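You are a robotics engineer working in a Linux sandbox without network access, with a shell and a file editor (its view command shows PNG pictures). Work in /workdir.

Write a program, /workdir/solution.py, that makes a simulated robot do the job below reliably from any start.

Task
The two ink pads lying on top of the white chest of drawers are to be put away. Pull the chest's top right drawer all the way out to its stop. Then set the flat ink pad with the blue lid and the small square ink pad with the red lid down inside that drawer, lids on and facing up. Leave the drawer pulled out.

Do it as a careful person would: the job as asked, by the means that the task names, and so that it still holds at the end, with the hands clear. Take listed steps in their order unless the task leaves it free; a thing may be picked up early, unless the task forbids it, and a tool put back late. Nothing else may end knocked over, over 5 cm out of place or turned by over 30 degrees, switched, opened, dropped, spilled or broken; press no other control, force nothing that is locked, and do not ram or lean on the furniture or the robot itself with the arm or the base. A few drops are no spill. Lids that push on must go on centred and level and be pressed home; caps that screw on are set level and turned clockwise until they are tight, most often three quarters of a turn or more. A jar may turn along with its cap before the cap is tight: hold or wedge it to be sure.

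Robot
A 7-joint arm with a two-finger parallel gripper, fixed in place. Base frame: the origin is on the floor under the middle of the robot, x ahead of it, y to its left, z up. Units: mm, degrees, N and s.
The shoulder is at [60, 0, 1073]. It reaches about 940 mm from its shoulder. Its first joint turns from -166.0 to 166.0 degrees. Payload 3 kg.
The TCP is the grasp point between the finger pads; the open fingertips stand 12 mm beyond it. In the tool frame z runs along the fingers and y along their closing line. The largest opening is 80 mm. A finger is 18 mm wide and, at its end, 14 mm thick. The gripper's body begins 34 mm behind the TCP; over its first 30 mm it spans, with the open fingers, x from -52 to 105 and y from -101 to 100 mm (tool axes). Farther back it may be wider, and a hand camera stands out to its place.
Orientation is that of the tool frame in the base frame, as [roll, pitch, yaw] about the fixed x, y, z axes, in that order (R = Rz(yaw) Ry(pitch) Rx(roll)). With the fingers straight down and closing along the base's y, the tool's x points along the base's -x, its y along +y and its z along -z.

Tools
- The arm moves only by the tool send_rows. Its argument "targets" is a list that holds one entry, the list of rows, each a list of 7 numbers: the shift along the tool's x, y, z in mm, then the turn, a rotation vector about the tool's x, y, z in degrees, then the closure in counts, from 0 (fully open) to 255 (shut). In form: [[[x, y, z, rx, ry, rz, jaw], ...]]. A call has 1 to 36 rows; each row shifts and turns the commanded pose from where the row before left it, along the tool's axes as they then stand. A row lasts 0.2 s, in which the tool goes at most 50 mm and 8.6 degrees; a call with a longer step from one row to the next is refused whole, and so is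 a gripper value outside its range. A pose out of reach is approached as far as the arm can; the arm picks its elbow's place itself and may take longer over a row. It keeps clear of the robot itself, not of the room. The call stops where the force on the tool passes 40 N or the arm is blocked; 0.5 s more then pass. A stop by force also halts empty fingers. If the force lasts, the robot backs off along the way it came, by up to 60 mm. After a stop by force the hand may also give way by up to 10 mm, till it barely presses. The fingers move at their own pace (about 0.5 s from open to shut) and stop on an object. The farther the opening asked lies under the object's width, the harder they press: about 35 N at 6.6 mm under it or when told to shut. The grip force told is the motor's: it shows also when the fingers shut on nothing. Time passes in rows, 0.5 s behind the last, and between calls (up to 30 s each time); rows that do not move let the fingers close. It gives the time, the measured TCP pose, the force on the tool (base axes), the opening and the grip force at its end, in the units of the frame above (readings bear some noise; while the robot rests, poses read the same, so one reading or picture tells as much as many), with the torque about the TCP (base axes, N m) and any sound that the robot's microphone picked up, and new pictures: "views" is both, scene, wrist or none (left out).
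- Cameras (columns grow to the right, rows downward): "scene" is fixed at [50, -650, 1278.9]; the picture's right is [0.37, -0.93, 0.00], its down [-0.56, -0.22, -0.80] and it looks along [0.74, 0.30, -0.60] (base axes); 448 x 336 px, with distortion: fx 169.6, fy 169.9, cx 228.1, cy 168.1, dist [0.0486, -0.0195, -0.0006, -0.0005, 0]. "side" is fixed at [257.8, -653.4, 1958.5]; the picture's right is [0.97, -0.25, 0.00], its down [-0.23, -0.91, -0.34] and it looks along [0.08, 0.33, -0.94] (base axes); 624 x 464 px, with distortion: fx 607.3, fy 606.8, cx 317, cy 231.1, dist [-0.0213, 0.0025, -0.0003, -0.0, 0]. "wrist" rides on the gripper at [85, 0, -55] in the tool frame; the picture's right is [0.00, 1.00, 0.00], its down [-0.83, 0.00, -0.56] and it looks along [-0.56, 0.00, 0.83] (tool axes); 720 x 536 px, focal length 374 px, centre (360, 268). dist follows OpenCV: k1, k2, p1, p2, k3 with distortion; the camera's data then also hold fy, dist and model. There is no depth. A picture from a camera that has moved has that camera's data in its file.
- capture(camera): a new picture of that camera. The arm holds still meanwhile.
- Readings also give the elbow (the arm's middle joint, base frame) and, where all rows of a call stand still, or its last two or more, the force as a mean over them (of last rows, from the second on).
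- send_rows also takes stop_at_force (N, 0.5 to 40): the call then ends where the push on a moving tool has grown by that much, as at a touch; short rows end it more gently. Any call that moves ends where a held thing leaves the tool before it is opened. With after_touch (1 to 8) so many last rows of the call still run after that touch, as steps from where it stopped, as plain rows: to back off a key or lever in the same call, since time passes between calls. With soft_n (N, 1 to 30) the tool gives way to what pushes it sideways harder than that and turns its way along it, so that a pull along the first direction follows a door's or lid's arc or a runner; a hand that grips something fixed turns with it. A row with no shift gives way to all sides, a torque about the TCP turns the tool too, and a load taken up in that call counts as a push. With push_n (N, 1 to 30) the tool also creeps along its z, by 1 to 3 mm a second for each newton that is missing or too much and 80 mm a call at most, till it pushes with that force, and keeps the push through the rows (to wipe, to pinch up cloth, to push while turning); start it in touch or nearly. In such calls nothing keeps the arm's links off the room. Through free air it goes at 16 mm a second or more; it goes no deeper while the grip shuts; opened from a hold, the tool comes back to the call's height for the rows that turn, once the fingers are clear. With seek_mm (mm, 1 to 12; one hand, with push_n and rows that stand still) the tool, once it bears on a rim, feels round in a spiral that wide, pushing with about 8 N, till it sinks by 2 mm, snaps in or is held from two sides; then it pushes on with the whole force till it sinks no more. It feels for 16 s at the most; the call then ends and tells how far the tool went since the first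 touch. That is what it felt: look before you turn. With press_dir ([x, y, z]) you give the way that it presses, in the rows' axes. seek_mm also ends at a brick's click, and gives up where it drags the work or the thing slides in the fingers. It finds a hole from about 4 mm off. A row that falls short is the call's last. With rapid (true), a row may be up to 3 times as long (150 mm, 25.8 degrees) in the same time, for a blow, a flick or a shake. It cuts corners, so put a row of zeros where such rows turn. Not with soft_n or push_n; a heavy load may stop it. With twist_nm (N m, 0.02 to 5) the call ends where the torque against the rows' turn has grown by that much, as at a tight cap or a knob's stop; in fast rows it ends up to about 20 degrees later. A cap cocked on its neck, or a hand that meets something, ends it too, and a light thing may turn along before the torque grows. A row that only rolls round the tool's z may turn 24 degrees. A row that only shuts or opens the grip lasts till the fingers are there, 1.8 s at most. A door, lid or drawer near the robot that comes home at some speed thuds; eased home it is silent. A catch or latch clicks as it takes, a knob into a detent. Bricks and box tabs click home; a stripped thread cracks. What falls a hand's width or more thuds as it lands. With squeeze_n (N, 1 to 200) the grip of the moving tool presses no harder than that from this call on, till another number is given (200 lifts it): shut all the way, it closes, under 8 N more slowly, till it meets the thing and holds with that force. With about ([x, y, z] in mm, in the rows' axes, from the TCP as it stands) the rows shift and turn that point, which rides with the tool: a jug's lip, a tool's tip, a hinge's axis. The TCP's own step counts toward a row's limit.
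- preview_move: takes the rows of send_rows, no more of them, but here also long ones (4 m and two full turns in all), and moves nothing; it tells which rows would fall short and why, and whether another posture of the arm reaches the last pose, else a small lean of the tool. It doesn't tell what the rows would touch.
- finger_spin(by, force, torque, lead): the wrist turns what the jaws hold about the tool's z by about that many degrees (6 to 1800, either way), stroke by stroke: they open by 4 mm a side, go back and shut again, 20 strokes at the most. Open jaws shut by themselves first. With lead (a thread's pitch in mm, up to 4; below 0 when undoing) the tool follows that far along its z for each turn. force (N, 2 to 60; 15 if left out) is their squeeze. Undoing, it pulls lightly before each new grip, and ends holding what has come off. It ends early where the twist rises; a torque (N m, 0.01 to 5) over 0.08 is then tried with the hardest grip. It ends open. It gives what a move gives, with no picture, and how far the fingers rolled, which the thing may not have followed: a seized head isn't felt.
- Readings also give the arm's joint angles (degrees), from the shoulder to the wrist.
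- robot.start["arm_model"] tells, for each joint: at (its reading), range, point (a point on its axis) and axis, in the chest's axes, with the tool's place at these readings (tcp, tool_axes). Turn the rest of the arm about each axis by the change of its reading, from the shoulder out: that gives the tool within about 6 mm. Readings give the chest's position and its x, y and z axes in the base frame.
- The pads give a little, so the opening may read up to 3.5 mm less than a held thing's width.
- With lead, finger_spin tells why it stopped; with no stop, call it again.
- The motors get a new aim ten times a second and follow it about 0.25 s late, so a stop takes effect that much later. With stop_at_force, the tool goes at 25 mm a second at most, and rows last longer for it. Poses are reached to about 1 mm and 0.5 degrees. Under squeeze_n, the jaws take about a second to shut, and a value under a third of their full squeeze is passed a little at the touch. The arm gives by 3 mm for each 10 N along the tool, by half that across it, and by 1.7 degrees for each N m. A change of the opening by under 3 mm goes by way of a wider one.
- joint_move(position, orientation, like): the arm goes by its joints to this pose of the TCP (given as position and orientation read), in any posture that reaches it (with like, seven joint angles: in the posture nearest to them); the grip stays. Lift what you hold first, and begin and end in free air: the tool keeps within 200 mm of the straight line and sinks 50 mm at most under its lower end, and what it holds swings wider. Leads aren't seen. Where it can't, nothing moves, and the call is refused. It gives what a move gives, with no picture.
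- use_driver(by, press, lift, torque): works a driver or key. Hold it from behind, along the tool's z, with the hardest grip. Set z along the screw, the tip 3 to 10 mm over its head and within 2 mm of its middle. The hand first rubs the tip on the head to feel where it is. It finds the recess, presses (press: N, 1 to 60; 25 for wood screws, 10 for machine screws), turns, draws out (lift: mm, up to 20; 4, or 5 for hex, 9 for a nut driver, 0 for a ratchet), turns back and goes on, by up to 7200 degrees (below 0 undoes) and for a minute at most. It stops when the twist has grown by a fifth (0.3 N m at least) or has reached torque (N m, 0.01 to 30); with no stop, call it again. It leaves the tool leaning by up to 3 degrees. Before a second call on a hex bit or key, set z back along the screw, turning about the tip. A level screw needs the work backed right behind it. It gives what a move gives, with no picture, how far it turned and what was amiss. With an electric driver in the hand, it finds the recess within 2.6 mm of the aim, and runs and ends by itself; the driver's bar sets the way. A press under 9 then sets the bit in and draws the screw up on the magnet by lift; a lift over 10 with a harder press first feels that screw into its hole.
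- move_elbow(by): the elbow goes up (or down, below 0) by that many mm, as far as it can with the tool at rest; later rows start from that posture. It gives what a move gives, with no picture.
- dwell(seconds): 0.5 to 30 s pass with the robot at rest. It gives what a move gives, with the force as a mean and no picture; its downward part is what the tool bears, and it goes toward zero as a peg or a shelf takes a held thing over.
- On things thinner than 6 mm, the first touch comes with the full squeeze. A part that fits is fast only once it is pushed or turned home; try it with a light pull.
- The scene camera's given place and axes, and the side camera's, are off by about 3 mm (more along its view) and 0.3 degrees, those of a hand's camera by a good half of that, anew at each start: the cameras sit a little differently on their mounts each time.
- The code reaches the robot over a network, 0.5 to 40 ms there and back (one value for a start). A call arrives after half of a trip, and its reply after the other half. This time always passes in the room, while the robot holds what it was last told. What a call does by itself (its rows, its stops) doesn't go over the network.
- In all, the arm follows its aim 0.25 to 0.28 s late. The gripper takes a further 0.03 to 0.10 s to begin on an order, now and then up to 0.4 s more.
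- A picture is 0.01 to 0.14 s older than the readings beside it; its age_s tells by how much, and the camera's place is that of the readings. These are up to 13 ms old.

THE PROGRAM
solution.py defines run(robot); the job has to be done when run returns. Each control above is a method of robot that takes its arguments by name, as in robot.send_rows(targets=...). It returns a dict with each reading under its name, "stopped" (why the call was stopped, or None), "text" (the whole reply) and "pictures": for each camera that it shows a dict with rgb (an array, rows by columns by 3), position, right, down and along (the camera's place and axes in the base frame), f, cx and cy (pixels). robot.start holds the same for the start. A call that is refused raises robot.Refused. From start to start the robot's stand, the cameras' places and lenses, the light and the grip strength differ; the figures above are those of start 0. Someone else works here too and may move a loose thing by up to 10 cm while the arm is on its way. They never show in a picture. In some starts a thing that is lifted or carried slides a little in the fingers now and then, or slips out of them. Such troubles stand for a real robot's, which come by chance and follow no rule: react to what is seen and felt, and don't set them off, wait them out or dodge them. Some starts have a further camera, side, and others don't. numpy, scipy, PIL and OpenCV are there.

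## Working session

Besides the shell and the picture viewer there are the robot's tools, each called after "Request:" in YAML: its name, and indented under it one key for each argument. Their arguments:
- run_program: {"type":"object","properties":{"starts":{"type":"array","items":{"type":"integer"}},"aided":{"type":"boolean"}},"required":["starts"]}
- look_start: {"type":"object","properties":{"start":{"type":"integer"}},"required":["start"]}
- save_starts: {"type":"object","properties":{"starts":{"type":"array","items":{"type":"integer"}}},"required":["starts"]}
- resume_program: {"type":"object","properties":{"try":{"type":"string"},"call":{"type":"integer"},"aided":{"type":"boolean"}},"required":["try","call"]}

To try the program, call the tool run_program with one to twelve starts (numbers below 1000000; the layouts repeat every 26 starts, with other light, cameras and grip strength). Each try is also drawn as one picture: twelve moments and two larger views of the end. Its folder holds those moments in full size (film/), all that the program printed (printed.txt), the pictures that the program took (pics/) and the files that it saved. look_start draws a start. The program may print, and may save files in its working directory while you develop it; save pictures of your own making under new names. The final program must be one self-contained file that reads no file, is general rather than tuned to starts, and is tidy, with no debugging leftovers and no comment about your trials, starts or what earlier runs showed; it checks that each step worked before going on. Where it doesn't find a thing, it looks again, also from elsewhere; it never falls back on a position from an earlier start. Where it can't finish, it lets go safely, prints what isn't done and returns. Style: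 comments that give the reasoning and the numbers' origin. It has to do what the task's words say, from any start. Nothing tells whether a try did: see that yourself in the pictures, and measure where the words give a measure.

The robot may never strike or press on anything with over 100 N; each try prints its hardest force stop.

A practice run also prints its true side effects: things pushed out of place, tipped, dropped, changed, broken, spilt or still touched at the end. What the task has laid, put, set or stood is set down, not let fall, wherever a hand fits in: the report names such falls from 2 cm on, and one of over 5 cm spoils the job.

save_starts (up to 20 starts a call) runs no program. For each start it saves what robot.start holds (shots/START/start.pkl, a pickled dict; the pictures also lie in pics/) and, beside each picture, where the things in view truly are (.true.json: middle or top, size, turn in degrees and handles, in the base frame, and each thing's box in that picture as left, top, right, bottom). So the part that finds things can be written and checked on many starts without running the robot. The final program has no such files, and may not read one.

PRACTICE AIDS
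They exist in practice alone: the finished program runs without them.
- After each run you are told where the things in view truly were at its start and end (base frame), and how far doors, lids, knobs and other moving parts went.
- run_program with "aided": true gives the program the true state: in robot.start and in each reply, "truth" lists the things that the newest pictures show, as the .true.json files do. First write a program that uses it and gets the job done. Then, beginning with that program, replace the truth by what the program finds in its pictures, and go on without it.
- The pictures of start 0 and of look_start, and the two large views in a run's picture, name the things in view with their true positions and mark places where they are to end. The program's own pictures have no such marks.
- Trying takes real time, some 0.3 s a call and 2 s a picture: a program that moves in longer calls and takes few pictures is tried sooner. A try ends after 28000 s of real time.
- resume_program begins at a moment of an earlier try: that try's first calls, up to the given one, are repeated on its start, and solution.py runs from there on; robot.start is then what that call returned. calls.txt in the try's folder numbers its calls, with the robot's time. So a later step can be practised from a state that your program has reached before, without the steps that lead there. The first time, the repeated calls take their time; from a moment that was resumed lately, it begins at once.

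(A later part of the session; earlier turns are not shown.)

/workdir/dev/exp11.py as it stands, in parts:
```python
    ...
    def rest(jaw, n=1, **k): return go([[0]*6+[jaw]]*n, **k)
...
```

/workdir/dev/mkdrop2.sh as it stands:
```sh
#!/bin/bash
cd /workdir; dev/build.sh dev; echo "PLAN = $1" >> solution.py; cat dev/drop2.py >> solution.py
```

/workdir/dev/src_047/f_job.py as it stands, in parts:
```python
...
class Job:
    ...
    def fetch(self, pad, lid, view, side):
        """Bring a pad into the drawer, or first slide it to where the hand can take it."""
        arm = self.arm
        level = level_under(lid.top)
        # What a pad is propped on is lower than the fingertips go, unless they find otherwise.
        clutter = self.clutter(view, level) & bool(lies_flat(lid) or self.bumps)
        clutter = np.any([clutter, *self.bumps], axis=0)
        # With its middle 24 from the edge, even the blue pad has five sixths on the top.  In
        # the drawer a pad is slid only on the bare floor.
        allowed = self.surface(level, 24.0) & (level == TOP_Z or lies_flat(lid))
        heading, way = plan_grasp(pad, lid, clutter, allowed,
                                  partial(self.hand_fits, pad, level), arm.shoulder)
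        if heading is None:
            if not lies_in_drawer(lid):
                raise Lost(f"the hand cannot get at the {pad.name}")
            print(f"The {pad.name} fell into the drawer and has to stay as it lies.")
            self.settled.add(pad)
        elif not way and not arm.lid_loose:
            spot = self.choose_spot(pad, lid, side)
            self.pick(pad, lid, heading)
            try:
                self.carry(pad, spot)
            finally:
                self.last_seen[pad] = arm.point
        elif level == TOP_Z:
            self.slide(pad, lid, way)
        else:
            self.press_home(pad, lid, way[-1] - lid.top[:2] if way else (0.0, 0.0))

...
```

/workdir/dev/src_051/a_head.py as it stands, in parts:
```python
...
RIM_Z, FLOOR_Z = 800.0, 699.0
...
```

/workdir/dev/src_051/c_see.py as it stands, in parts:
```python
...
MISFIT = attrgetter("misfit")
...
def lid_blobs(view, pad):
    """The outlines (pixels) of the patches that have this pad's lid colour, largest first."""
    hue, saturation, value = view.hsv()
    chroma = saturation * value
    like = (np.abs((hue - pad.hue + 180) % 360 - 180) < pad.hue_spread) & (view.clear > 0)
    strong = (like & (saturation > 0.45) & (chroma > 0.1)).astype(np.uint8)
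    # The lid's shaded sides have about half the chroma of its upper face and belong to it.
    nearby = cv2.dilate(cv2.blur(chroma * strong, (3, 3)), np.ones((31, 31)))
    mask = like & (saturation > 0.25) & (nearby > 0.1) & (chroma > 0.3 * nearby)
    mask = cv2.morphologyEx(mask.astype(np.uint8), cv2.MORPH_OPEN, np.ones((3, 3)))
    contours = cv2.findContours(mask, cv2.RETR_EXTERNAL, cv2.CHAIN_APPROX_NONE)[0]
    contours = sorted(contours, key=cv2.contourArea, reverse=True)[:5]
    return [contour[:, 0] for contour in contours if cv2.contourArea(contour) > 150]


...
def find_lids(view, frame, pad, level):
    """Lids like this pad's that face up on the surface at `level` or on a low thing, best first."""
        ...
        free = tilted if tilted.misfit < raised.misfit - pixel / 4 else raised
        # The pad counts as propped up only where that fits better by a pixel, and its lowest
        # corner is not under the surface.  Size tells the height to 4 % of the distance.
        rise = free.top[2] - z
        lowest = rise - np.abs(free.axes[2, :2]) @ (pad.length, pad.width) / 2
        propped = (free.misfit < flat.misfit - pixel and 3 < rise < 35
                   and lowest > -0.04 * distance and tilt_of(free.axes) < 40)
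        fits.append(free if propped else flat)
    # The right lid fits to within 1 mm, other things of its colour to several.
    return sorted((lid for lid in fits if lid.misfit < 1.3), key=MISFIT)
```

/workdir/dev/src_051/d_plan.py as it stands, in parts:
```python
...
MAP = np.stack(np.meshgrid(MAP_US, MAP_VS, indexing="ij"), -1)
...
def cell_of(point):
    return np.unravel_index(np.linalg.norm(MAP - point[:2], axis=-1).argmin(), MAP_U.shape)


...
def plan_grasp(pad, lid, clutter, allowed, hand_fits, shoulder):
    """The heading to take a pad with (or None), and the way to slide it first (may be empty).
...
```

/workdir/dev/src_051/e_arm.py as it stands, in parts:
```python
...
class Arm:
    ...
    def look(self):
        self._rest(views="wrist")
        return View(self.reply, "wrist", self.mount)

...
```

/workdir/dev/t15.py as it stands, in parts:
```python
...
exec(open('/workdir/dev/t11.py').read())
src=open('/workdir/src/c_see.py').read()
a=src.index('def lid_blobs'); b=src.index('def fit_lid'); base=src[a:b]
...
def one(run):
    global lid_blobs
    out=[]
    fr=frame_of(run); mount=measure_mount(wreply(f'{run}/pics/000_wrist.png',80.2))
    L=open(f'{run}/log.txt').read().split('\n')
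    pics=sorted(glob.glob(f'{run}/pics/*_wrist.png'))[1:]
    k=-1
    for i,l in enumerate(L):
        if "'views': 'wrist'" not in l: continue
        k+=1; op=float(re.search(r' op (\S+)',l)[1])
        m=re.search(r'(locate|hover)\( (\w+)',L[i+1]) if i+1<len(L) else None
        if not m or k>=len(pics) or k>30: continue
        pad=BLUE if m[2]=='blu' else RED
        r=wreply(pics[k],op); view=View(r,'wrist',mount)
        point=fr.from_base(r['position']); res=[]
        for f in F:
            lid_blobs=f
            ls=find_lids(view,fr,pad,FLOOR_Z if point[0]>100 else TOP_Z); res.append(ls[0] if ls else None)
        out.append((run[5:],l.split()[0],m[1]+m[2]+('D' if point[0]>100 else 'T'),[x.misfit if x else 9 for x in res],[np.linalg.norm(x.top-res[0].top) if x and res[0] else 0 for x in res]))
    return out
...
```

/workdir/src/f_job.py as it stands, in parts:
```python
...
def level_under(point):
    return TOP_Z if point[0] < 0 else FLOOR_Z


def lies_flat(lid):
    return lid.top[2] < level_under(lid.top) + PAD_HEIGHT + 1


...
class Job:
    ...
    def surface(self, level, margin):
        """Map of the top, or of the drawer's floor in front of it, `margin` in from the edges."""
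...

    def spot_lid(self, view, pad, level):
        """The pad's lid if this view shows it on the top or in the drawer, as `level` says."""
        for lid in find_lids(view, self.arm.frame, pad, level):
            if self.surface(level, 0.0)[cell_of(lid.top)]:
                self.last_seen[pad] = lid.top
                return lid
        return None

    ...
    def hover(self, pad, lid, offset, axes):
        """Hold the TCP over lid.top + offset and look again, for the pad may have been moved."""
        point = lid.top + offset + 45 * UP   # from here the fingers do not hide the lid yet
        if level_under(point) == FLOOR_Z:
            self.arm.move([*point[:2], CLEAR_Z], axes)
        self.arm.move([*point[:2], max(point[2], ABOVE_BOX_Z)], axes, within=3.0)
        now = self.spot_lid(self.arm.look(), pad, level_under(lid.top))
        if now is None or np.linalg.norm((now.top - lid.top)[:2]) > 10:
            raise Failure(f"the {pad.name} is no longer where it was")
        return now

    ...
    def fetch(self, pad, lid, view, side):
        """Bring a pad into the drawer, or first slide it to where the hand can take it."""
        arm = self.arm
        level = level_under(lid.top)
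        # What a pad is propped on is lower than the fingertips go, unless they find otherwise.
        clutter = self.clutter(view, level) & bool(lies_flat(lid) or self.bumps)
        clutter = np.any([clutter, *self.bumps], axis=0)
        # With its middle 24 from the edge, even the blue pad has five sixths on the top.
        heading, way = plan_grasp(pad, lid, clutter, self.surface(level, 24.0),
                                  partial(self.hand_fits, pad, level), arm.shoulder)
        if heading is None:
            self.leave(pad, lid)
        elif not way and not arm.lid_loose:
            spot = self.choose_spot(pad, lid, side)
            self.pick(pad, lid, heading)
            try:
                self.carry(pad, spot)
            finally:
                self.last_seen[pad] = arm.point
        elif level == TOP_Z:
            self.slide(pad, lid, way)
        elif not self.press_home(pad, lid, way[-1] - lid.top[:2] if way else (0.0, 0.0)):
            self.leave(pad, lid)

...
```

```bash
cd /workdir; python3 - <<'EOF'
def sub(f,a,b):
    s=open(f).read(); assert s.count(a)==1,(f,a,s.count(a)); open(f,'w').write(s.replace(a,b))
sub('src/c_see.py','''    # The lid's shaded sides have about half the chroma of its upper face and belong to it.
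    nearby = cv2.dilate(cv2.blur(chroma * strong, (3, 3)), np.ones((31, 31)))''','''    # The lid's shaded sides and a corner in glare have about half the chroma of the rest.
    nearby = cv2.dilate(cv2.blur(chroma * strong, (3, 3)), np.ones((81, 81)))''')
sub('src/c_see.py','''    # The right lid fits to within 1 mm, other things of its colour to several.
    return sorted((lid for lid in fits if lid.misfit < 1.3), key=MISFIT)''','''    return sorted(fits, key=MISFIT)''')
sub('src/f_job.py','''    def spot_lid(self, view, pad, level):
        """The pad's lid if this view shows it on the top or in the drawer, as `level` says."""
        for lid in find_lids(view, self.arm.frame, pad, level):
            if self.surface(level, 0.0)[cell_of(lid.top)]:''','''    def spot_lid(self, view, pad, level, misfit=1.3):
        """The pad's lid if this view shows it on the top or in the drawer, as `level` says.

        The right lid fits to within 1 mm, other things of its colour to several.
        """
        for lid in find_lids(view, self.arm.frame, pad, level):
            if lid.misfit < misfit and self.surface(level, 0.0)[cell_of(lid.top)]:''')
sub('src/f_job.py','''        now = self.spot_lid(self.arm.look(), pad, level_under(lid.top))
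''','''        # This slanting view may catch glare, and nothing else can pass for the lid in its place.
        now = self.spot_lid(self.arm.look(), pad, level_under(lid.top), misfit=2.5)
''')
sub('src/f_job.py','''        heading, way = plan_grasp(pad, lid, clutter, self.surface(level, 24.0),
''','''        allowed = self.surface(level, 24.0)
        if level == FLOOR_Z and not lies_flat(lid):
            # It drags the things under it along, and those have to stay within 5 cm.
            allowed &= np.linalg.norm(MAP - lid.top[:2], axis=-1) < 30
        heading, way = plan_grasp(pad, lid, clutter, allowed,
''')
EOF
sed -i "s/if ls else None/if ls and ls[0].misfit<1.3 else None/" dev/t15.py dev/t13.py; awk 'length>100{print FILENAME": "FNR}' src/*.py; dev/mkdrop2.sh "['edge']"
```

```text
1272 solution.py
```

Request:
run_program:
  starts: [8,5,6,11]
  aided: true

```text
start 8: the program ran to its end; ended at 435 s after 241 calls; force stops 0; side effects: ink pink was pushed out of place; ink blue was dropped, not set down; picture: runs/053_start8/film.png
truly, at the start (base frame, mm): top right craft chest drawer middle [490.0, -680.0, 735.0], slid to 0.0 (shut 0.0, open 343.0); blue ink pad middle [681.0, -341.0, 867.0], turned -135.0 degrees; red ink cube middle [488.0, -530.0, 867.0], turned -135.0 degrees; kitchen scale tare button middle [352.0, -690.0, 879.0], slid to -0.0 (shut 0.0, open 2.0); red ink cube lid middle [488.0, -530.0, 874.0], turned -135.0 degrees; gift box lid middle [46.0, -767.0, 816.0], turned -129.0 degrees
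truly, at the end (base frame, mm): top right craft chest drawer middle [248.0, -437.0, 735.0], slid to 342.7 (shut 0.0, open 343.0); top right craft chest drawer inside top [288.0, -477.0, 699.0], turned -135.0 degrees; red ink cube middle [185.0, -478.0, 707.0], turned -135.0 degrees; pink ink pad lid middle [206.0, -395.0, 713.0], turned -129.0 degrees; red ink cube lid middle [185.0, -478.0, 713.0], turned -135.0 degrees; blue ink pad lid middle [343.0, -481.0, 726.0], turned -40.0 degrees; orange ink pad lid middle [242.0, -518.0, 713.0], turned -146.0 degrees; kitchen scale tare button middle [352.0, -690.0, 879.0], slid to -0.0 (shut 0.0, open 2.0); orange ink pad middle [242.0, -518.0, 707.0], turned -146.0 degrees; purple ink pad lid middle [306.0, -580.0, 713.0], turned -132.0 degrees; brown ink pad lid middle [401.0, -503.0, 713.0], turned -130.0 degrees; purple ink pad middle [306.0, -580.0, 707.0], turned -132.0 degrees; brown ink pad middle [401.0, -503.0, 707.0], turned -130.0 degrees; kitchen scale middle [453.0, -707.0, 869.0], turned -132.0 degrees; bundle of envelopes middle [629.0, -516.0, 867.0], turned -131.0 degrees
truly, parts that move: top right craft chest drawer slides from 0 (shut) to 343 (open) mm: 0 at the start, 0 to 343 on the way, 342.7 at the end; kitchen scale tare button slides from 0 (shut) to 2 (open) mm: -0 at the start, -0 to -0 on the way, -0 at the end; second right craft chest drawer slides from 0 (shut) to 343 (open) mm: 0 at the start, 0 to 0 on the way, 0 at the end; stamp press lid turns from 0 (shut) to 178 (open) degrees: -0 at the start, -0 to -0 on the way, -0 at the end; top left craft chest drawer slides from 0 (shut) to 343 (open) mm: 0 at the start, 0 to 0 on the way, 0 at the end; third right craft chest drawer slides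 from 0 (shut) to 343 (open) mm: 0 at the start, 0 to 0 on the way, 0 at the end; second left craft chest drawer slides from 0 (shut) to 343 (open) mm: 0 at the start, 0 to 0 on the way, 0 at the end
forced drop row 11 of 12 [-45.8 -79.1 913.4]
Trying again: a move was stopped: forced drop.
Going on without it: the hand cannot get at the blue ink pad.
forced drop row 2 of 5 [ 60.7  22.6 913.1]
Trying again: a move was stopped: forced drop.
Trying again: the red ink pad slipped from the fingers.
Going on without it: the hand cannot get at the blue ink pad.
Not done: putting the blue ink pad away.

start 5: the program ran to its end; ended at 281 s after 142 calls; force stops 0; side effects: ink red tipped; ink blue tipped; ink blue was dropped, not set down; ink red was dropped, not set down; picture: runs/053_start5/film.png
truly, at the start (base frame, mm): top right craft chest drawer middle [715.0, 596.0, 735.0], slid to 0.0 (shut 0.0, open 343.0)
truly, at the end (base frame, mm): top right craft chest drawer middle [472.0, 354.0, 735.0], slid to 343.0 (shut 0.0, open 343.0); blue ink pad middle [488.0, 454.0, 731.0], turned -118.0 degrees; top right craft chest drawer inside top [513.0, 394.0, 699.0], turned -45.0 degrees; red ink cube middle [560.0, 446.0, 728.0], turned -42.0 degrees; pink ink pad lid middle [458.0, 427.0, 713.0], turned -42.0 degrees; orange ink pad lid middle [544.0, 341.0, 713.0], turned -48.0 degrees; blue ink pad lid middle [488.0, 454.0, 725.0], turned -118.0 degrees; kitchen scale tare button middle [726.0, 458.0, 879.0], slid to -0.0 (shut 0.0, open 2.0); pink ink pad middle [458.0, 427.0, 707.0], turned -42.0 degrees; orange ink pad middle [544.0, 341.0, 707.0], turned -48.0 degrees; red ink cube lid middle [558.0, 448.0, 723.0],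 turned -42.0 degrees; brown ink pad lid middle [532.0, 496.0, 713.0], turned -45.0 degrees; purple ink pad lid middle [615.0, 411.0, 713.0], turned -42.0 degrees; brown ink pad middle [532.0, 496.0, 707.0], turned -45.0 degrees; purple ink pad middle [615.0, 411.0, 707.0], turned -42.0 degrees; kitchen scale middle [742.0, 559.0, 869.0], turned -42.0 degrees
truly, parts that move: top right craft chest drawer slides from 0 (shut) to 343 (open) mm: 0 at the start, 0 to 343 on the way, 343 at the end; kitchen scale tare button slides from 0 (shut) to 2 (open) mm: -0 at the start, -0 to -0 on the way, -0 at the end; second right craft chest drawer slides from 0 (shut) to 343 (open) mm: 0 at the start, 0 to 0 on the way, 0 at the end; stamp press lid turns from 0 (shut) to 178 (open) degrees: -0 at the start, -0 to -0 on the way, -0 at the end; top left craft chest drawer slides from 0 (shut) to 343 (open) mm: 0 at the start, 0 to 0 on the way, 0 at the end; third right craft chest drawer slides from 0 (shut) to 343 (open) mm: 0 at the start, 0 to 0 on the way, 0 at the end; second left craft chest drawer slides from 0 (shut) to 343 (open) mm: 0 at the start, 0 to 0 on the way, 0 at the end
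forced drop row 2 of 4 [ 57.3 -23.2 910.7]
Trying again: a move was stopped: forced drop.
Going on without it: the blue ink pad was not found lying lid up.
forced drop row 3 of 5 [ 57.7  24.2 915.5]
Trying again: a move was stopped: forced drop.
Going on without it: the red ink pad was not found lying lid up.
Going on without it: the blue ink pad was not found lying lid up.
Going on without it: the red ink pad was not found lying lid up.
Not done: putting the blue ink pad away.
Not done: putting the red ink pad away.

start 6: the program ran to its end; ended at 409 s after 237 calls; force stops 0; side effects: ink red was dropped, not set down; picture: runs/053_start6/film.png
truly, at the start (base frame, mm): top right craft chest drawer middle [827.0, -84.0, 735.0], slid to 0.0 (shut 0.0, open 343.0); blue ink pad middle [722.0, 290.0, 867.0], turned -90.0 degrees; red ink cube middle [720.0, 20.0, 867.0], turned -90.0 degrees; kitchen scale tare button middle [737.0, -189.0, 879.0], slid to -0.0 (shut 0.0, open 2.0)
truly, at the end (base frame, mm): top right craft chest drawer middle [484.0, -84.0, 735.0], slid to 342.8 (shut 0.0, open 343.0); blue ink pad middle [433.0, -12.0, 707.0], turned -180.0 degrees; top right craft chest drawer inside top [541.0, -84.0, 699.0], turned -90.0 degrees; red ink cube middle [621.0, -95.0, 726.0], turned -137.0 degrees; blue ink pad lid middle [433.0, -12.0, 713.0], turned -180.0 degrees; pink ink pad lid middle [526.0, -34.0, 713.0], turned -87.0 degrees; orange ink pad lid middle [526.0, -156.0, 713.0], turned -93.0 degrees; kitchen scale tare button middle [737.0, -189.0, 879.0], slid to -0.0 (shut 0.0, open 2.0); pink ink pad middle [526.0, -34.0, 707.0], turned -87.0 degrees; red ink cube lid middle [621.0, -95.0,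 733.0], turned -137.0 degrees; orange ink pad middle [526.0, -156.0, 707.0], turned -93.0 degrees; purple ink pad lid middle [627.0, -143.0, 713.0], turned -88.0 degrees; brown ink pad lid middle [627.0, -25.0, 713.0], turned -90.0 degrees; purple ink pad middle [627.0, -143.0, 707.0], turned -88.0 degrees; brown ink pad middle [627.0, -25.0, 707.0], turned -90.0 degrees; kitchen scale middle [820.0, -130.0, 869.0], turned -87.0 degrees
truly, parts that move: top right craft chest drawer slides from 0 (shut) to 343 (open) mm: 0 at the start, 0 to 343 on the way, 342.8 at the end; kitchen scale tare button slides from 0 (shut) to 2 (open) mm: -0 at the start, -0 to -0 on the way, -0 at the end; second right craft chest drawer slides from 0 (shut) to 343 (open) mm: 0 at the start, 0 to 0 on the way, 0 at the end; stamp press lid turns from 0 (shut) to 178 (open) degrees: -0 at the start, -0 to -0 on the way, -0 at the end; top left craft chest drawer slides from 0 (shut) to 343 (open) mm: 0 at the start, 0 to 0 on the way, 0 at the end; third right craft chest drawer slides from 0 (shut) to 343 (open) mm: 0 at the start, 0 to 0 on the way, 0 at the end; second left craft chest drawer slides from 0 (shut) to 343 (open) mm: 0 at the start, 0 to 0 on the way, 0 at the end
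forced drop row 0 of 8 [122.5 -22.4 864.2]
Trying again: a move was stopped: forced drop.
Trying again: the blue ink pad is no longer where it was.
Trying again: the blue ink pad is no longer where it was.
Trying again: a move was stopped: stopped in row 11: the held thing left the tool; the commanded pose is now the measured one.
The lid of the blue ink pad was not heard to snap home.
The lid of the blue ink pad was not heard to snap home.
forced drop row 1 of 5 [ 37.8   4.6 912.1]
Trying again: a move was stopped: forced drop.
Trying again: a move was stopped: stopped in row 1: the held thing left the tool; the commanded pose is now the measured one.
Going on without it: the hand cannot get at the red ink pad.
Going on without it: the hand cannot get at the red ink pad.
The lid of the blue ink pad was not heard to snap home.
Not done: putting the red ink pad away.
Not done: putting the blue ink pad away.

start 11: the program ran to its end; ended at 309 s after 169 calls; force stops 0; side effects: ink red was dropped, not set down; picture: runs/053_start11/film.png
truly, at the start (base frame, mm): top right craft chest drawer middle [680.0, 561.0, 735.0], slid to 0.0 (shut 0.0, open 343.0); blue ink pad middle [341.0, 752.0, 867.0], turned -45.0 degrees; red ink cube middle [530.0, 559.0, 867.0], turned -45.0 degrees
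truly, at the end (base frame, mm): top right craft chest drawer middle [437.0, 318.0, 735.0], slid to 343.0 (shut 0.0, open 343.0); blue ink pad middle [348.0, 332.0, 707.0], turned -135.0 degrees; top right craft chest drawer inside top [477.0, 359.0, 699.0], turned -45.0 degrees; red ink cube middle [540.0, 393.0, 726.0], turned -46.0 degrees; blue ink pad lid middle [348.0, 332.0, 713.0], turned -135.0 degrees; orange ink pad lid middle [509.0, 305.0, 713.0], turned -48.0 degrees; pink ink pad lid middle [423.0, 392.0, 713.0], turned -42.0 degrees; kitchen scale tare button middle [690.0, 423.0, 879.0], slid to -0.0 (shut 0.0, open 2.0); red ink cube lid middle [540.0, 393.0, 733.0], turned -46.0 degrees; orange ink pad middle [509.0, 305.0, 707.0], turned -48.0 degrees; pink ink pad middle [423.0, 392.0, 707.0], turned -42.0 degrees; purple ink pad lid middle [580.0, 376.0, 713.0], turned -42.0 degrees; brown ink pad lid middle [494.0, 462.0, 713.0], turned -45.0 degrees; purple ink pad middle [580.0, 376.0, 707.0], turned -42.0 degrees; brown ink pad middle [494.0, 462.0, 707.0], turned -45.0 degrees; kitchen scale middle [707.0, 523.0, 869.0], turned -42.0 degrees
truly, parts that move: top right craft chest drawer slides from 0 (shut) to 343 (open) mm: 0 at the start, 0 to 343 on the way, 343 at the end; kitchen scale tare button slides from 0 (shut) to 2 (open) mm: -0 at the start, -0 to -0 on the way, -0 at the end; second right craft chest drawer slides from 0 (shut) to 343 (open) mm: 0 at the start, 0 to 0 on the way, 0 at the end; stamp press lid turns from 0 (shut) to 178 (open) degrees: -0 at the start, -0 to -0 on the way, -0 at the end; top left craft chest drawer slides from 0 (shut) to 343 (open) mm: 0 at the start, 0 to 0 on the way, 0 at the end; third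 right craft chest drawer slides from 0 (shut) to 343 (open) mm: 0 at the start, 0 to 0 on the way, 0 at the end; second left craft chest drawer slides from 0 (shut) to 343 (open) mm: 0 at the start, 0 to 0 on the way, 0 at the end
forced drop row 0 of 4 [ 33.5 -38.1 913.2]
Trying again: a move was stopped: forced drop.
Trying again: a finger met something beside the blue ink pad.
forced drop row 4 of 5 [ 59.7  24.4 914.6]
Trying again: a move was stopped: forced drop.
Going on without it: the hand cannot get at the red ink pad.
Going on without it: the hand cannot get at the red ink pad.
Not done: putting the red ink pad away.
```

```bash
cd /workdir && ls && ls dev && wc -l src/* && cat dev/ev.sh && cat dev/build.sh
```

```text
dev
pics
runs
shots
solution.py
src
start0
base.py
build.sh
drop.py
drop2.py
ev.sh
exp1.py
exp10.py
exp11.py
exp2.py
exp3.py
exp4.py
exp5.py
exp6.py
exp7.py
exp8.py
exp9.py
final_021.py
final_034.py
geo.py
kin.py
lg.sh
lib.py
m_scene_0.png
m_scene_18.png
m_scene_9.png
m_side_0.png
m_side_18.png
m_side_9.png
m_wrist_0.png
m_wrist_18.png
m_wrist_9.png
mkdrop.sh
mkdrop2.sh
mkexp.sh
mkexp2.sh
mont.py
o1.txt
o2.txt
rep.py
show.py
src_034
src_047
src_051
sum2.sh
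t1.py
t10.py
t11.py
t12.py
t13.py
t14.py
t15.py
t2.py
t3.py
t4.py
t5.py
t6.py
t7.py
t8.py
t9.py
tail.py
truth.py
v.png
  110 src/a_head.py
  141 src/b_view.py
  166 src/c_see.py
  122 src/d_plan.py
  136 src/e_arm.py
  543 src/f_job.py
 1218 total
#!/bin/bash
# ev.sh RUN [FROM] : events, with the truth of the pads at each locate
python3 - "$@" <<'PY'
import re,sys
last=''
fr=int(sys.argv[2]) if len(sys.argv)>2 else 36; to=int(sys.argv[3]) if len(sys.argv)>3 else 9999
n=0
for l in open(f'/workdir/runs/{sys.argv[1]}/log.txt'):
    l=re.sub(r' +',' ',l.strip()).replace('[ ','[').replace(' ]',']')
    if l[0]!='*':
        last=l; n=int(l.split()[0])
        h=re.search(r'\b(pop|snap|thud)',l)
        if h and fr<=n<=to: print('   heard',h[1],'@',n)
        continue
    if not fr<=n<=to or re.search(r'fetch|hover|see_drawer|touch_lid|seat_lid|room_beside|let_go|choose_spot',l): continue
    l=re.sub(r'(pick|slide|press_home)\( (\w+) Lid\([^)]*\)',r'\1(\2',l).replace('; the commanded pose is now the measured one','')
    if 'locate' in l:
        k='blue' if 'blu' in l else 'red'
        m=re.search(r'\['+k+r' lid (\[[^]]*\][^]]*)\]',last); l+='  TRUE '+(m[1] if m else '?')
    print(l[2:190])
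PY
#!/bin/bash
cd /workdir; cat src/[a-f]_*.py > solution.py; [ "$1" = dev ] && cat dev/tail.py >> solution.py; python3 -c "import ast;ast.parse(open('solution.py').read())"; wc -l solution.py
```

```bash
cd /workdir && cat src/a_*.py src/b_*.py src/c_*.py
```

```text
"""Put the two ink pads from the top of the chest of drawers into its top right drawer.

1. Find the chest by the outline of its white top and set up a frame on it.
2. Pull the drawer a third of the way by its handle.  A hand on the handle would run into the
   robot's own base further on, so the fingers then draw the front panel to the stop from above.
3. For each pad: look, slide it if it is out of reach or the fingers have no room beside it,
   pick it up, set it down by touch on free drawer floor, and press its lid home.  A pad that
   has been moved or has slipped from the fingers is looked for and fetched again, also out of
   the drawer.
4. Look again at the drawer and both pads, and mend what is not right.

Units are mm, degrees and N.  Places are given in the chest's frame (u, v, z): u points out of
the chest's front, v to the right of someone facing it, z up from the floor.  u = 0 is the front
edge of the top and v = 0 the middle of the right-hand drawers.
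"""
from collections import namedtuple
from functools import partial
from operator import attrgetter

import cv2
import numpy as np
from scipy.optimize import least_squares
from scipy.sparse import diags
from scipy.sparse.csgraph import dijkstra
from scipy.spatial.transform import Rotation

UP = np.array([0.0, 0.0, 1.0])

# The furniture, measured in hand-camera pictures taken from several known poses.
TOP_Z = 860.0                        # height of the chest's top
TOP_LEFT, TOP_RIGHT = -566.0, 194.0  # v of the top's side edges
TOP_DEPTH = 430.0
HANDLE = np.array([24.5, 0.0, 750.5])  # middle of the shut drawer's bar
BAR_THICKNESS = 12.0
PANEL_Z = 837.0                      # upper edge of the drawer's front panel
PANEL_INNER, PANEL_OUTER = -33.0, -14.0  # u of its two faces with the drawer shut
PANEL_HALF_WIDTH = 186.0
FRONT_WALL = -46.0                   # u of the box's inner front wall with the drawer shut
BOX_HALF_WIDTH = 138.0               # inside
RIM_Z, FLOOR_Z = 800.0, 699.0

# The hand, from the robot's description (tool axes, from the TCP).
FINGER_TIP, FINGER_HALF_WIDTH, FINGER_THICKNESS = 12.0, 9.0, 14.0
MAX_OPENING = 80.0
HAND_HALF_SPAN, HAND_BACK, HAND_CAMERA = 101.0, 52.0, 105.0
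# Within those bounds the room's cameras show a slim body, with the camera on a stalk.  The
# outline stands for the hand from where its body begins to the depth of the drawer.
HAND_OUTLINE = np.array([(x, side * y, z) for side in (-1, 1) for z in (-34, -100)
                         for x, y in ((-HAND_BACK, 45), (-35, HAND_HALF_SPAN),
                                      (35, HAND_HALF_SPAN), (HAND_CAMERA, 45))])
SHOULDER = np.array([60.0, 0.0, 1073.0])
REACH = 795.0                        # of the upright hand, level from the shoulder (807 at most)
REACH_PER_DEGREE = 3.0               # gained by leaning the fingers outward, lost by the reverse
WRIST_RANGE = (-100.0, 205.0)        # the last joint's range, with some left for the elbow's swing

# The pads, measured like the furniture.  Hue limits are degrees on the colour circle.  The
# fingers open to `opening` round a pad and take it `offset` from its middle, toward the camera:
# that keeps the back of the hand off the drawer's front wall.
Pad = namedtuple("Pad", "name length width hue hue_spread opening offset")
BLUE = Pad("blue ink pad", 94.0, 68.0, 215.0, 20.0, 80.0, 8.0)
RED = Pad("red ink pad", 38.0, 38.0, 357.0, 13.0, 54.0, 0.0)
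PAD_HEIGHT, LID_HEIGHT, CORNER_RADIUS = 20.0, 12.0, 6.0
GRIP_DEPTH = 6.5                     # TCP under the lid's top: the tips clear the surface by 1.5
CLEAR_Z = TOP_Z + 70.0               # the fingertips pass 25 over the things lying on the top


class Failure(Exception):
    """A step that could not be done or made good."""


class Lost(Failure):
    """A pad that no view shows, or the hand can't take or set down: no use in trying again."""


def turn_z(degrees):
    return Rotation.from_euler("z", degrees, degrees=True).as_matrix()


def heading_of(vector):
    return float(np.degrees(np.arctan2(vector[1], vector[0])))


def pointing_down(heading, lean=0.0):
    """Tool axes with x toward `heading` and the fingers down, swung that way by `lean`."""
    swing = Rotation.from_euler("y", -lean, degrees=True).as_matrix()
    return turn_z(heading) @ swing @ np.diag([1.0, -1.0, -1.0])


def tool_axes(reply):
    return Rotation.from_euler("xyz", reply["orientation"], degrees=True).as_matrix()


class Frame:
    """A level frame standing on the floor: its origin and heading in the base frame."""

    def __init__(self, origin=(0.0, 0.0), heading=0.0):
        self.origin = np.array([origin[0], origin[1], 0.0])
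        self.heading = heading
        self.axes = turn_z(heading)

    def to_base(self, point):
        return self.origin + np.asarray(point, float) @ self.axes.T

    def from_base(self, point):
        return (np.asarray(point, float) - self.origin) @ self.axes

    def moved(self, du, dv, turn=0.0):
        return Frame(self.to_base([du, dv, 0.0]), self.heading + turn)


# ---------------------------------------------------------------------------------- pictures

class View:
    """One picture with its camera.  In a hand-camera picture the fingers are masked out."""

    def __init__(self, reply, camera, mount=None):
        data = reply["pictures"][camera]
        self.rgb = np.ascontiguousarray(data["rgb"])
        self.position = np.array(data["position"], float)
        self.axes = np.array([data["right"], data["down"], data["along"]], float)
        self.focal = np.array([data["f"], data.get("fy", data["f"])])
        # OpenCV puts a pixel's middle at whole numbers, the camera data at halves.
        self.centre = np.array([data["cx"], data["cy"]]) - 0.5
        self.distortion = data.get("dist")
        self.clear = np.ones(self.rgb.shape[:2], np.uint8)
        if camera == "wrist":
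            if mount is not None:
                self.position = reply["position"] + tool_axes(reply) @ mount
            self._mask_fingers(reply)

    def _mask_fingers(self, reply):
        axes = tool_axes(reply)
        # Sections (z, half width, from y, to y) round a finger, which thickens toward the hand.
        sections = [(13, 10, -0.5, 15), (-10, 11, -0.5, 17), (-38, 13, 2, 32)]
        for side in (-1, 1):
            points = [(x, side * (reply["opening"] / 2 + y), z)
                      for z, half, *span in sections for x in (-half, half) for y in span]
            pixels = self.project(reply["position"] + np.array(points) @ axes.T)
            cv2.fillConvexPoly(self.clear, cv2.convexHull(pixels.astype(np.int32)), 0)

    def project(self, points):
        """Pixels of base-frame points; those far outside the lens's field go far outside."""
        local = (points - self.position) @ self.axes.T
        depth = np.maximum(local[..., 2], 1e-3)
        x, y = (np.clip(local[..., i] / depth, -2, 2) for i in (0, 1))
        if self.distortion is not None:
            k1, k2, p1, p2, k3 = self.distortion
            r2 = np.minimum(x * x + y * y, 3.0)
            gain = 1 + r2 * (k1 + r2 * (k2 + r2 * k3))
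            x, y = (x * gain + 2 * p1 * x * y + p2 * (r2 + 2 * x * x),
                    y * gain + 2 * p2 * x * y + p1 * (r2 + 2 * y * y))
        pixels = np.stack([x, y], -1) * self.focal + self.centre
        return np.where(local[..., 2:] > 1e-3, pixels, -1e3)

    def plan(self, image, frame, us, vs, z):
        """`image` redrawn on the level z (rows us, columns vs), and where that is in sight."""
        u, v = np.meshgrid(us, vs, indexing="ij")
        pixels = self.project(frame.to_base(np.stack([u, v, np.full(u.shape, z)], -1)))
        pixels = pixels.astype(np.float32)
        seen = cv2.remap(self.clear.astype(np.float32), pixels, None, cv2.INTER_LINEAR) > 0.99
        return cv2.remap(image.astype(np.float32), pixels, None, cv2.INTER_LINEAR), seen

    def whiteness(self):
        """The darkest colour channel, with the picture's white things at about 1."""
        darkest = self.rgb.min(axis=2).astype(np.float32)
        return darkest / max(np.percentile(darkest[self.clear > 0], 95), 1.0)

    def hsv(self):
        """Hue (degrees), saturation and value (0 to 1), rid of grain and colour cast."""
        smooth = cv2.GaussianBlur(self.rgb.astype(np.float32) / 255, (0, 0), 0.7)
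        # White and light grey things show the cast, but for the brightest, which may be clipped.
        grey = smooth[(np.abs(self.whiteness() - 0.8) < 0.2) & (self.clear > 0)]
        cast = np.median(grey / grey.max(axis=1, keepdims=True), axis=0)
        return cv2.split(cv2.cvtColor(smooth / cast, cv2.COLOR_RGB2HSV))


def measure_mount(reply):
    """Where the hand camera really sits in the tool frame, from the open fingertips, or None.

    The given place is off by some millimetres, mostly along the view.  The black tips are a
    known distance apart, so their distance in the picture gives the depth.
    """
    view = View(reply, "wrist")
    # Outline of the right tip in pixels from its middle, which is 4.5 mm outside the opening.
    outline = np.array([(-28, -51), (12, -51), (41, 2), (36, 3), (14, 44), (-19, 44), (-28, 18),
                        (-26, 10), (-35, 1), (-38, -15), (-35, -31), (-30, -36), (-32, -44)])
    half_gap, middle_z = reply["opening"] / 2 + 4.5, 1.0
    shade = np.log(np.clip(view.rgb.max(axis=2), 30, 130).astype(np.float32))
    found = []
    for side in (-1, 1):
        inside = np.zeros((121, 121), np.uint8)
        cv2.fillPoly(inside, [(outline * (side, 1) + 60).astype(np.int32)], 1)
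        inner, outer = (op(inside, np.ones((11, 11))) != inside for op in (cv2.erode, cv2.dilate))
        template = (outer / outer.sum() - inner / inner.sum()).astype(np.float32)
        expected = reply["position"] + tool_axes(reply) @ (0, side * half_gap, middle_z)
        left, top = np.round(view.project(expected)).astype(int) - 85
        match = cv2.matchTemplate(shade[top:top + 171, left:left + 171], template, cv2.TM_CCORR)
        _, contrast, _, (x, y) = cv2.minMaxLoc(cv2.GaussianBlur(match, (0, 0), 1.5))
        if contrast < 0.3:
            return None
        found.append((left + x + 60, top + y + 60))
    left, right = (np.array(found) - view.centre) / view.focal
    if abs(left[1] - right[1]) > 0.015:
        return None
    to_middle = np.append((left + right) / 2, 1.0) * 2 * half_gap / (right[0] - left[0])
    return (0, 0, middle_z) - to_middle @ view.axes @ tool_axes(reply)


def fall_across(white, seen, axis, gap):
    """How much whiteness falls over +-gap cells along an axis; 0 where that is not in sight."""
    both = np.roll(seen, gap, axis) & np.roll(seen, -gap, axis)
    return np.where(both, np.roll(white, gap, axis) - np.roll(white, -gap, axis), 0.0)


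def search_chest(views):
    """The chest's frame to about 2 cm: where the outline of a white top fits all views best."""
    cell = 5.0
    room = np.arange(-1700, 1700, cell)
    plans = []
    for view in views:
        white, seen = view.plan(cv2.GaussianBlur(view.whiteness(), (0, 0), 1.0),
                                Frame(), room, room, TOP_Z)
        plans.append(np.dstack([white, seen]).astype(np.float32))
    # The front faces the robot from within about an arm's length.
    us, vs = np.arange(-1400, -350, cell), np.arange(-900, 900, cell)
    grid = np.stack(np.meshgrid(us, vs, [0.0], indexing="ij"), -1)[:, :, 0]
    width, side = int((TOP_RIGHT - TOP_LEFT) / cell), int(0.7 * TOP_DEPTH / cell)
    summing = dict(normalize=False, borderType=cv2.BORDER_CONSTANT)
    best, best_score = None, -np.inf
    for heading in range(0, 360, 3):
        frame = Frame(heading=heading)
        cells = ((frame.to_base(grid)[..., 1::-1] - room[0]) / cell).astype(np.float32)
        front, across = np.zeros((2, len(us), len(vs)))
        for plan in plans:
            white, seen = cv2.split(cv2.remap(plan, cells, None, cv2.INTER_LINEAR))
            seen = seen > 0.99
            seen[[0, 1, -2, -1]] = seen[:, [0, 1, -2, -1]] = False
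            # Edges count only beside something white, and all clear ones count alike.
            bright = cv2.dilate(np.clip((white - 0.65) * 4, 0, 1), np.ones((5, 5)))
            front += np.clip(fall_across(white, seen, 0, 2), -0.2, 0.2) * bright
            across += np.clip(fall_across(white, seen, 1, 2), -0.2, 0.2) * bright
        # Each cell stands for the top's front right corner.
        sides = cv2.boxFilter(across, -1, (1, side), anchor=(0, side - 1), **summing)
        score = cv2.boxFilter(front, -1, (width, 1), anchor=(width - 1, 0), **summing) + sides
        score[:, width:] -= sides[:, :-width]
        row, column = np.unravel_index(score.argmax(), score.shape)
        if score[row, column] > best_score:
            best, best_score = frame.moved(us[row], vs[column] - TOP_RIGHT), score[row, column]
    return best


def trace_edge(view, frame, along):
    """The top's edge that runs near u = 0 of `frame`, as the line u = offset + slope * v.

    Returns (offset, slope), or None where less than a third of the stretch shows that line.
    """
    across = np.arange(-40, 40, 0.5)         # twice what the rough search is off by
    white, seen = view.plan(view.whiteness(), frame, across, along, TOP_Z)
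    seen[:6] = seen[-6:] = False
    white = cv2.GaussianBlur(white, (1, 0), sigmaX=0, sigmaY=2)
    # The lit top is over 0.65 white, and the shaded faces under its edge are 0.1 to 0.4 darker.
    fall = fall_across(white, seen, 0, 5) * (np.roll(white, 8, 0) > 0.65)
    found = fall.max(axis=0) > 0.08
    u, v = across[fall.argmax(axis=0)][found], along[found]
    if len(v) < len(along) / 3:
        return None
    # The median of the slopes between far-apart points is not swayed by things on the edge.
    half = len(v) // 2
    slope = np.median((u[-half:] - u[:half]) / (v[-half:] - v[:half]))
    on_line = np.abs(u - slope * v - np.median(u - slope * v)) < 2.0
    if on_line.sum() < len(along) / 3:
        return None
    slope, offset = np.polyfit(v[on_line], u[on_line], 1)
    return offset, slope


def align_front(view, frame):
    """`frame` moved onto the top's front edge as this view shows it, or None."""
    for _ in range(2):
        line = trace_edge(view, frame, np.arange(TOP_LEFT + 10, TOP_RIGHT - 10, 4.0))
        if line is None:
            return None
        frame = frame.moved(line[0], 0.0, -np.degrees(np.arctan(line[1])))
    return frame


def align_side(view, frame):
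    """`frame` moved along the front until the top's right edge fits this view, or None."""
    along = np.arange(10, 200, 2.0)
    line = trace_edge(view, frame.moved(0.0, TOP_RIGHT, 90.0), along)
    if line is None or abs(line[1]) > 0.05:  # not square to the front, so some other edge
        return None
    return frame.moved(0.0, line[0] + line[1] * along.mean())


def drawer_travel(view, frame):
    """How far the drawer is out, from the white upper edge of its front panel; None if unseen."""
    us, vs = np.arange(-10, 450, 0.5), np.arange(15 - PANEL_HALF_WIDTH, PANEL_HALF_WIDTH - 15, 3.0)
    white, seen = view.plan(view.whiteness(), frame, us, vs, PANEL_Z)
    seen[:6] = seen[-6:] = False
    thickness = int(2 * (PANEL_OUTER - PANEL_INNER))
    whole = seen & np.roll(seen, thickness + 5, 0) & np.roll(seen, -5, 0)
    fall = fall_across(white, seen, 0, 5)
    rise = -np.roll(fall, thickness, 0)
    # The strip is brighter than what lies on either side of it over three quarters of its
    # length at least, which tells it from the shiny but shorter handles.
    strip = np.clip(fall, -0.3, 0.3) + np.clip(rise, -0.3, 0.3) + 0.3 * fall
    strip[(rise < 0.02) | (fall < 0.05) | (np.roll(white, thickness // 2, 0) < 0.6)] = 0.0
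    score = np.array([np.percentile(row[ok], 25) if ok.sum() > len(vs) / 3 else 0.0
                      for row, ok in zip(strip, whole)])
    if score.max() < 0.2:
        return None
    return float(us[score > 0.97 * score.max()].mean() - PANEL_OUTER)


# A lid's pose: the middle of its upper face, its axes (columns: length, width, normal), and by
# how many mm its silhouette misses the picture on average.
Lid = namedtuple("Lid", "top axes misfit", defaults=[np.inf])
MISFIT = attrgetter("misfit")


def tilt_of(axes):
    """The angle between the third of these axes and the vertical."""
    return float(np.degrees(np.arccos(min(abs(axes[2, 2]), 1.0))))


def lid_outline(pad):
    """Points round a lid with rounded corners and a bevel, from the middle of its upper face."""
    angles = np.radians(np.arange(0, 360, 15) + 7.5)
    ring = np.stack([np.cos(angles), np.sin(angles)], -1)
    corners = np.sign(ring) * (np.array([pad.length, pad.width]) / 2 - CORNER_RADIUS)
    levels = [(0.0, 2.5), (-0.7, 0.7), (-2.5, 0.0), (-LID_HEIGHT, 0.0)]
    return np.vstack([np.c_[corners + (CORNER_RADIUS - inset) * ring, np.full(len(ring), z)]
                      for z, inset in levels])


def lid_blobs(view, pad):
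    """The outlines (pixels) of the patches that have this pad's lid colour, largest first."""
    hue, saturation, value = view.hsv()
    chroma = saturation * value
    like = (np.abs((hue - pad.hue + 180) % 360 - 180) < pad.hue_spread) & (view.clear > 0)
    strong = (like & (saturation > 0.45) & (chroma > 0.1)).astype(np.uint8)
    # The lid's shaded sides and a corner in glare have about half the chroma of the rest.
    nearby = cv2.dilate(cv2.blur(chroma * strong, (3, 3)), np.ones((81, 81)))
    mask = like & (saturation > 0.25) & (nearby > 0.1) & (chroma > 0.3 * nearby)
    mask = cv2.morphologyEx(mask.astype(np.uint8), cv2.MORPH_OPEN, np.ones((3, 3)))
    contours = cv2.findContours(mask, cv2.RETR_EXTERNAL, cv2.CHAIN_APPROX_NONE)[0]
    contours = sorted(contours, key=cv2.contourArea, reverse=True)[:5]
    return [contour[:, 0] for contour in contours if cv2.contourArea(contour) > 150]


def fit_lid(view, frame, pad, blob, guess, free):
    """The lid `guess`, moved until its silhouette fits `blob`.

    `free` lists what may change: 0 to 2 shift along the lid's axes, 3 to 5 turn about them.
    Silhouettes are compared by how far they reach in 48 directions, leaving out those in
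    which a finger or the picture's border cuts the blob off.
    """
    angles = np.radians(np.arange(0, 360, 7.5))
    directions = np.stack([np.cos(angles), np.sin(angles)])
    reach = blob @ directions
    uncut = cv2.erode(view.clear, np.ones((7, 7)), borderType=cv2.BORDER_CONSTANT, borderValue=0)
    ends = blob[reach.argmax(axis=0)]
    usable = uncut[ends[:, 1], ends[:, 0]] > 0
    if usable.sum() < 24:
        return guess
    reach = reach.max(axis=0)[usable] + 0.3      # outline pixels lie just inside the border
    outline = lid_outline(pad)
    mm_per_pixel = (frame.to_base(guess.top) - view.position) @ view.axes[2] / view.focal[0]

    def posed(values):
        change = np.zeros(6)
        change[free] = values
        turn = Rotation.from_rotvec(change[3:], degrees=True).as_matrix()
        return Lid(guess.top + guess.axes @ change[:3], guess.axes @ turn)

    def misfit(values):
        lid = posed(values)
        pixels = view.project(frame.to_base(lid.top + outline @ lid.axes.T))
        return ((pixels @ directions[:, usable]).max(axis=0) - reach) * mm_per_pixel

    result = least_squares(misfit, np.zeros(len(free)), loss="soft_l1", f_scale=0.7, max_nfev=40)
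    return posed(result.x)._replace(misfit=np.mean(np.abs(result.fun)))


def find_lids(view, frame, pad, level):
    """Lids like this pad's that face up on the surface at `level` or on a low thing, best first."""
    z = level + PAD_HEIGHT
    fits = []
    for blob in lid_blobs(view, pad):
        rays = np.c_[(blob - view.centre) / view.focal, np.ones(len(blob))] @ view.axes
        if rays[:, 2].max() > -0.2:
            continue
        points = frame.from_base(view.position + rays * ((z - view.position[2]) / rays[:, 2:]))
        (u, v), (a, b), angle = cv2.minAreaRect(points[:, :2].astype(np.float32))
        # A lid may be half hidden, or show its sides as well, which add much to the small one.
        if not 0.45 < a * b / (pad.length * pad.width) < 3.0:
            continue
        fit = partial(fit_lid, view, frame, pad, blob)
        flats = [fit(Lid(np.array([u, v, z]), turn_z(angle + turn)), [0, 1, 5]) for turn in (0, 90)]
        flat = min(flats, key=MISFIT)
        raised, tilted = (min((fit(lid, changes) for lid in flats), key=MISFIT)
                          for changes in ([0, 1, 2, 5], list(range(6))))
        distance = np.linalg.norm(frame.to_base(flat.top) - view.position)
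        pixel = distance / view.focal[0]
        # A silhouette tells little of a small lid's tilt, so a tilt has to fit clearly better.
        free = tilted if tilted.misfit < raised.misfit - pixel / 4 else raised
        # The pad counts as propped up only where that fits better by a pixel, and its lowest
        # corner is not under the surface.  Size tells the height to 4 % of the distance.
        rise = free.top[2] - z
        lowest = rise - np.abs(free.axes[2, :2]) @ (pad.length, pad.width) / 2
        propped = (free.misfit < flat.misfit - pixel and 3 < rise < 35
                   and lowest > -0.04 * distance and tilt_of(free.axes) < 40)
        fits.append(free if propped else flat)
    return sorted(fits, key=MISFIT)
```

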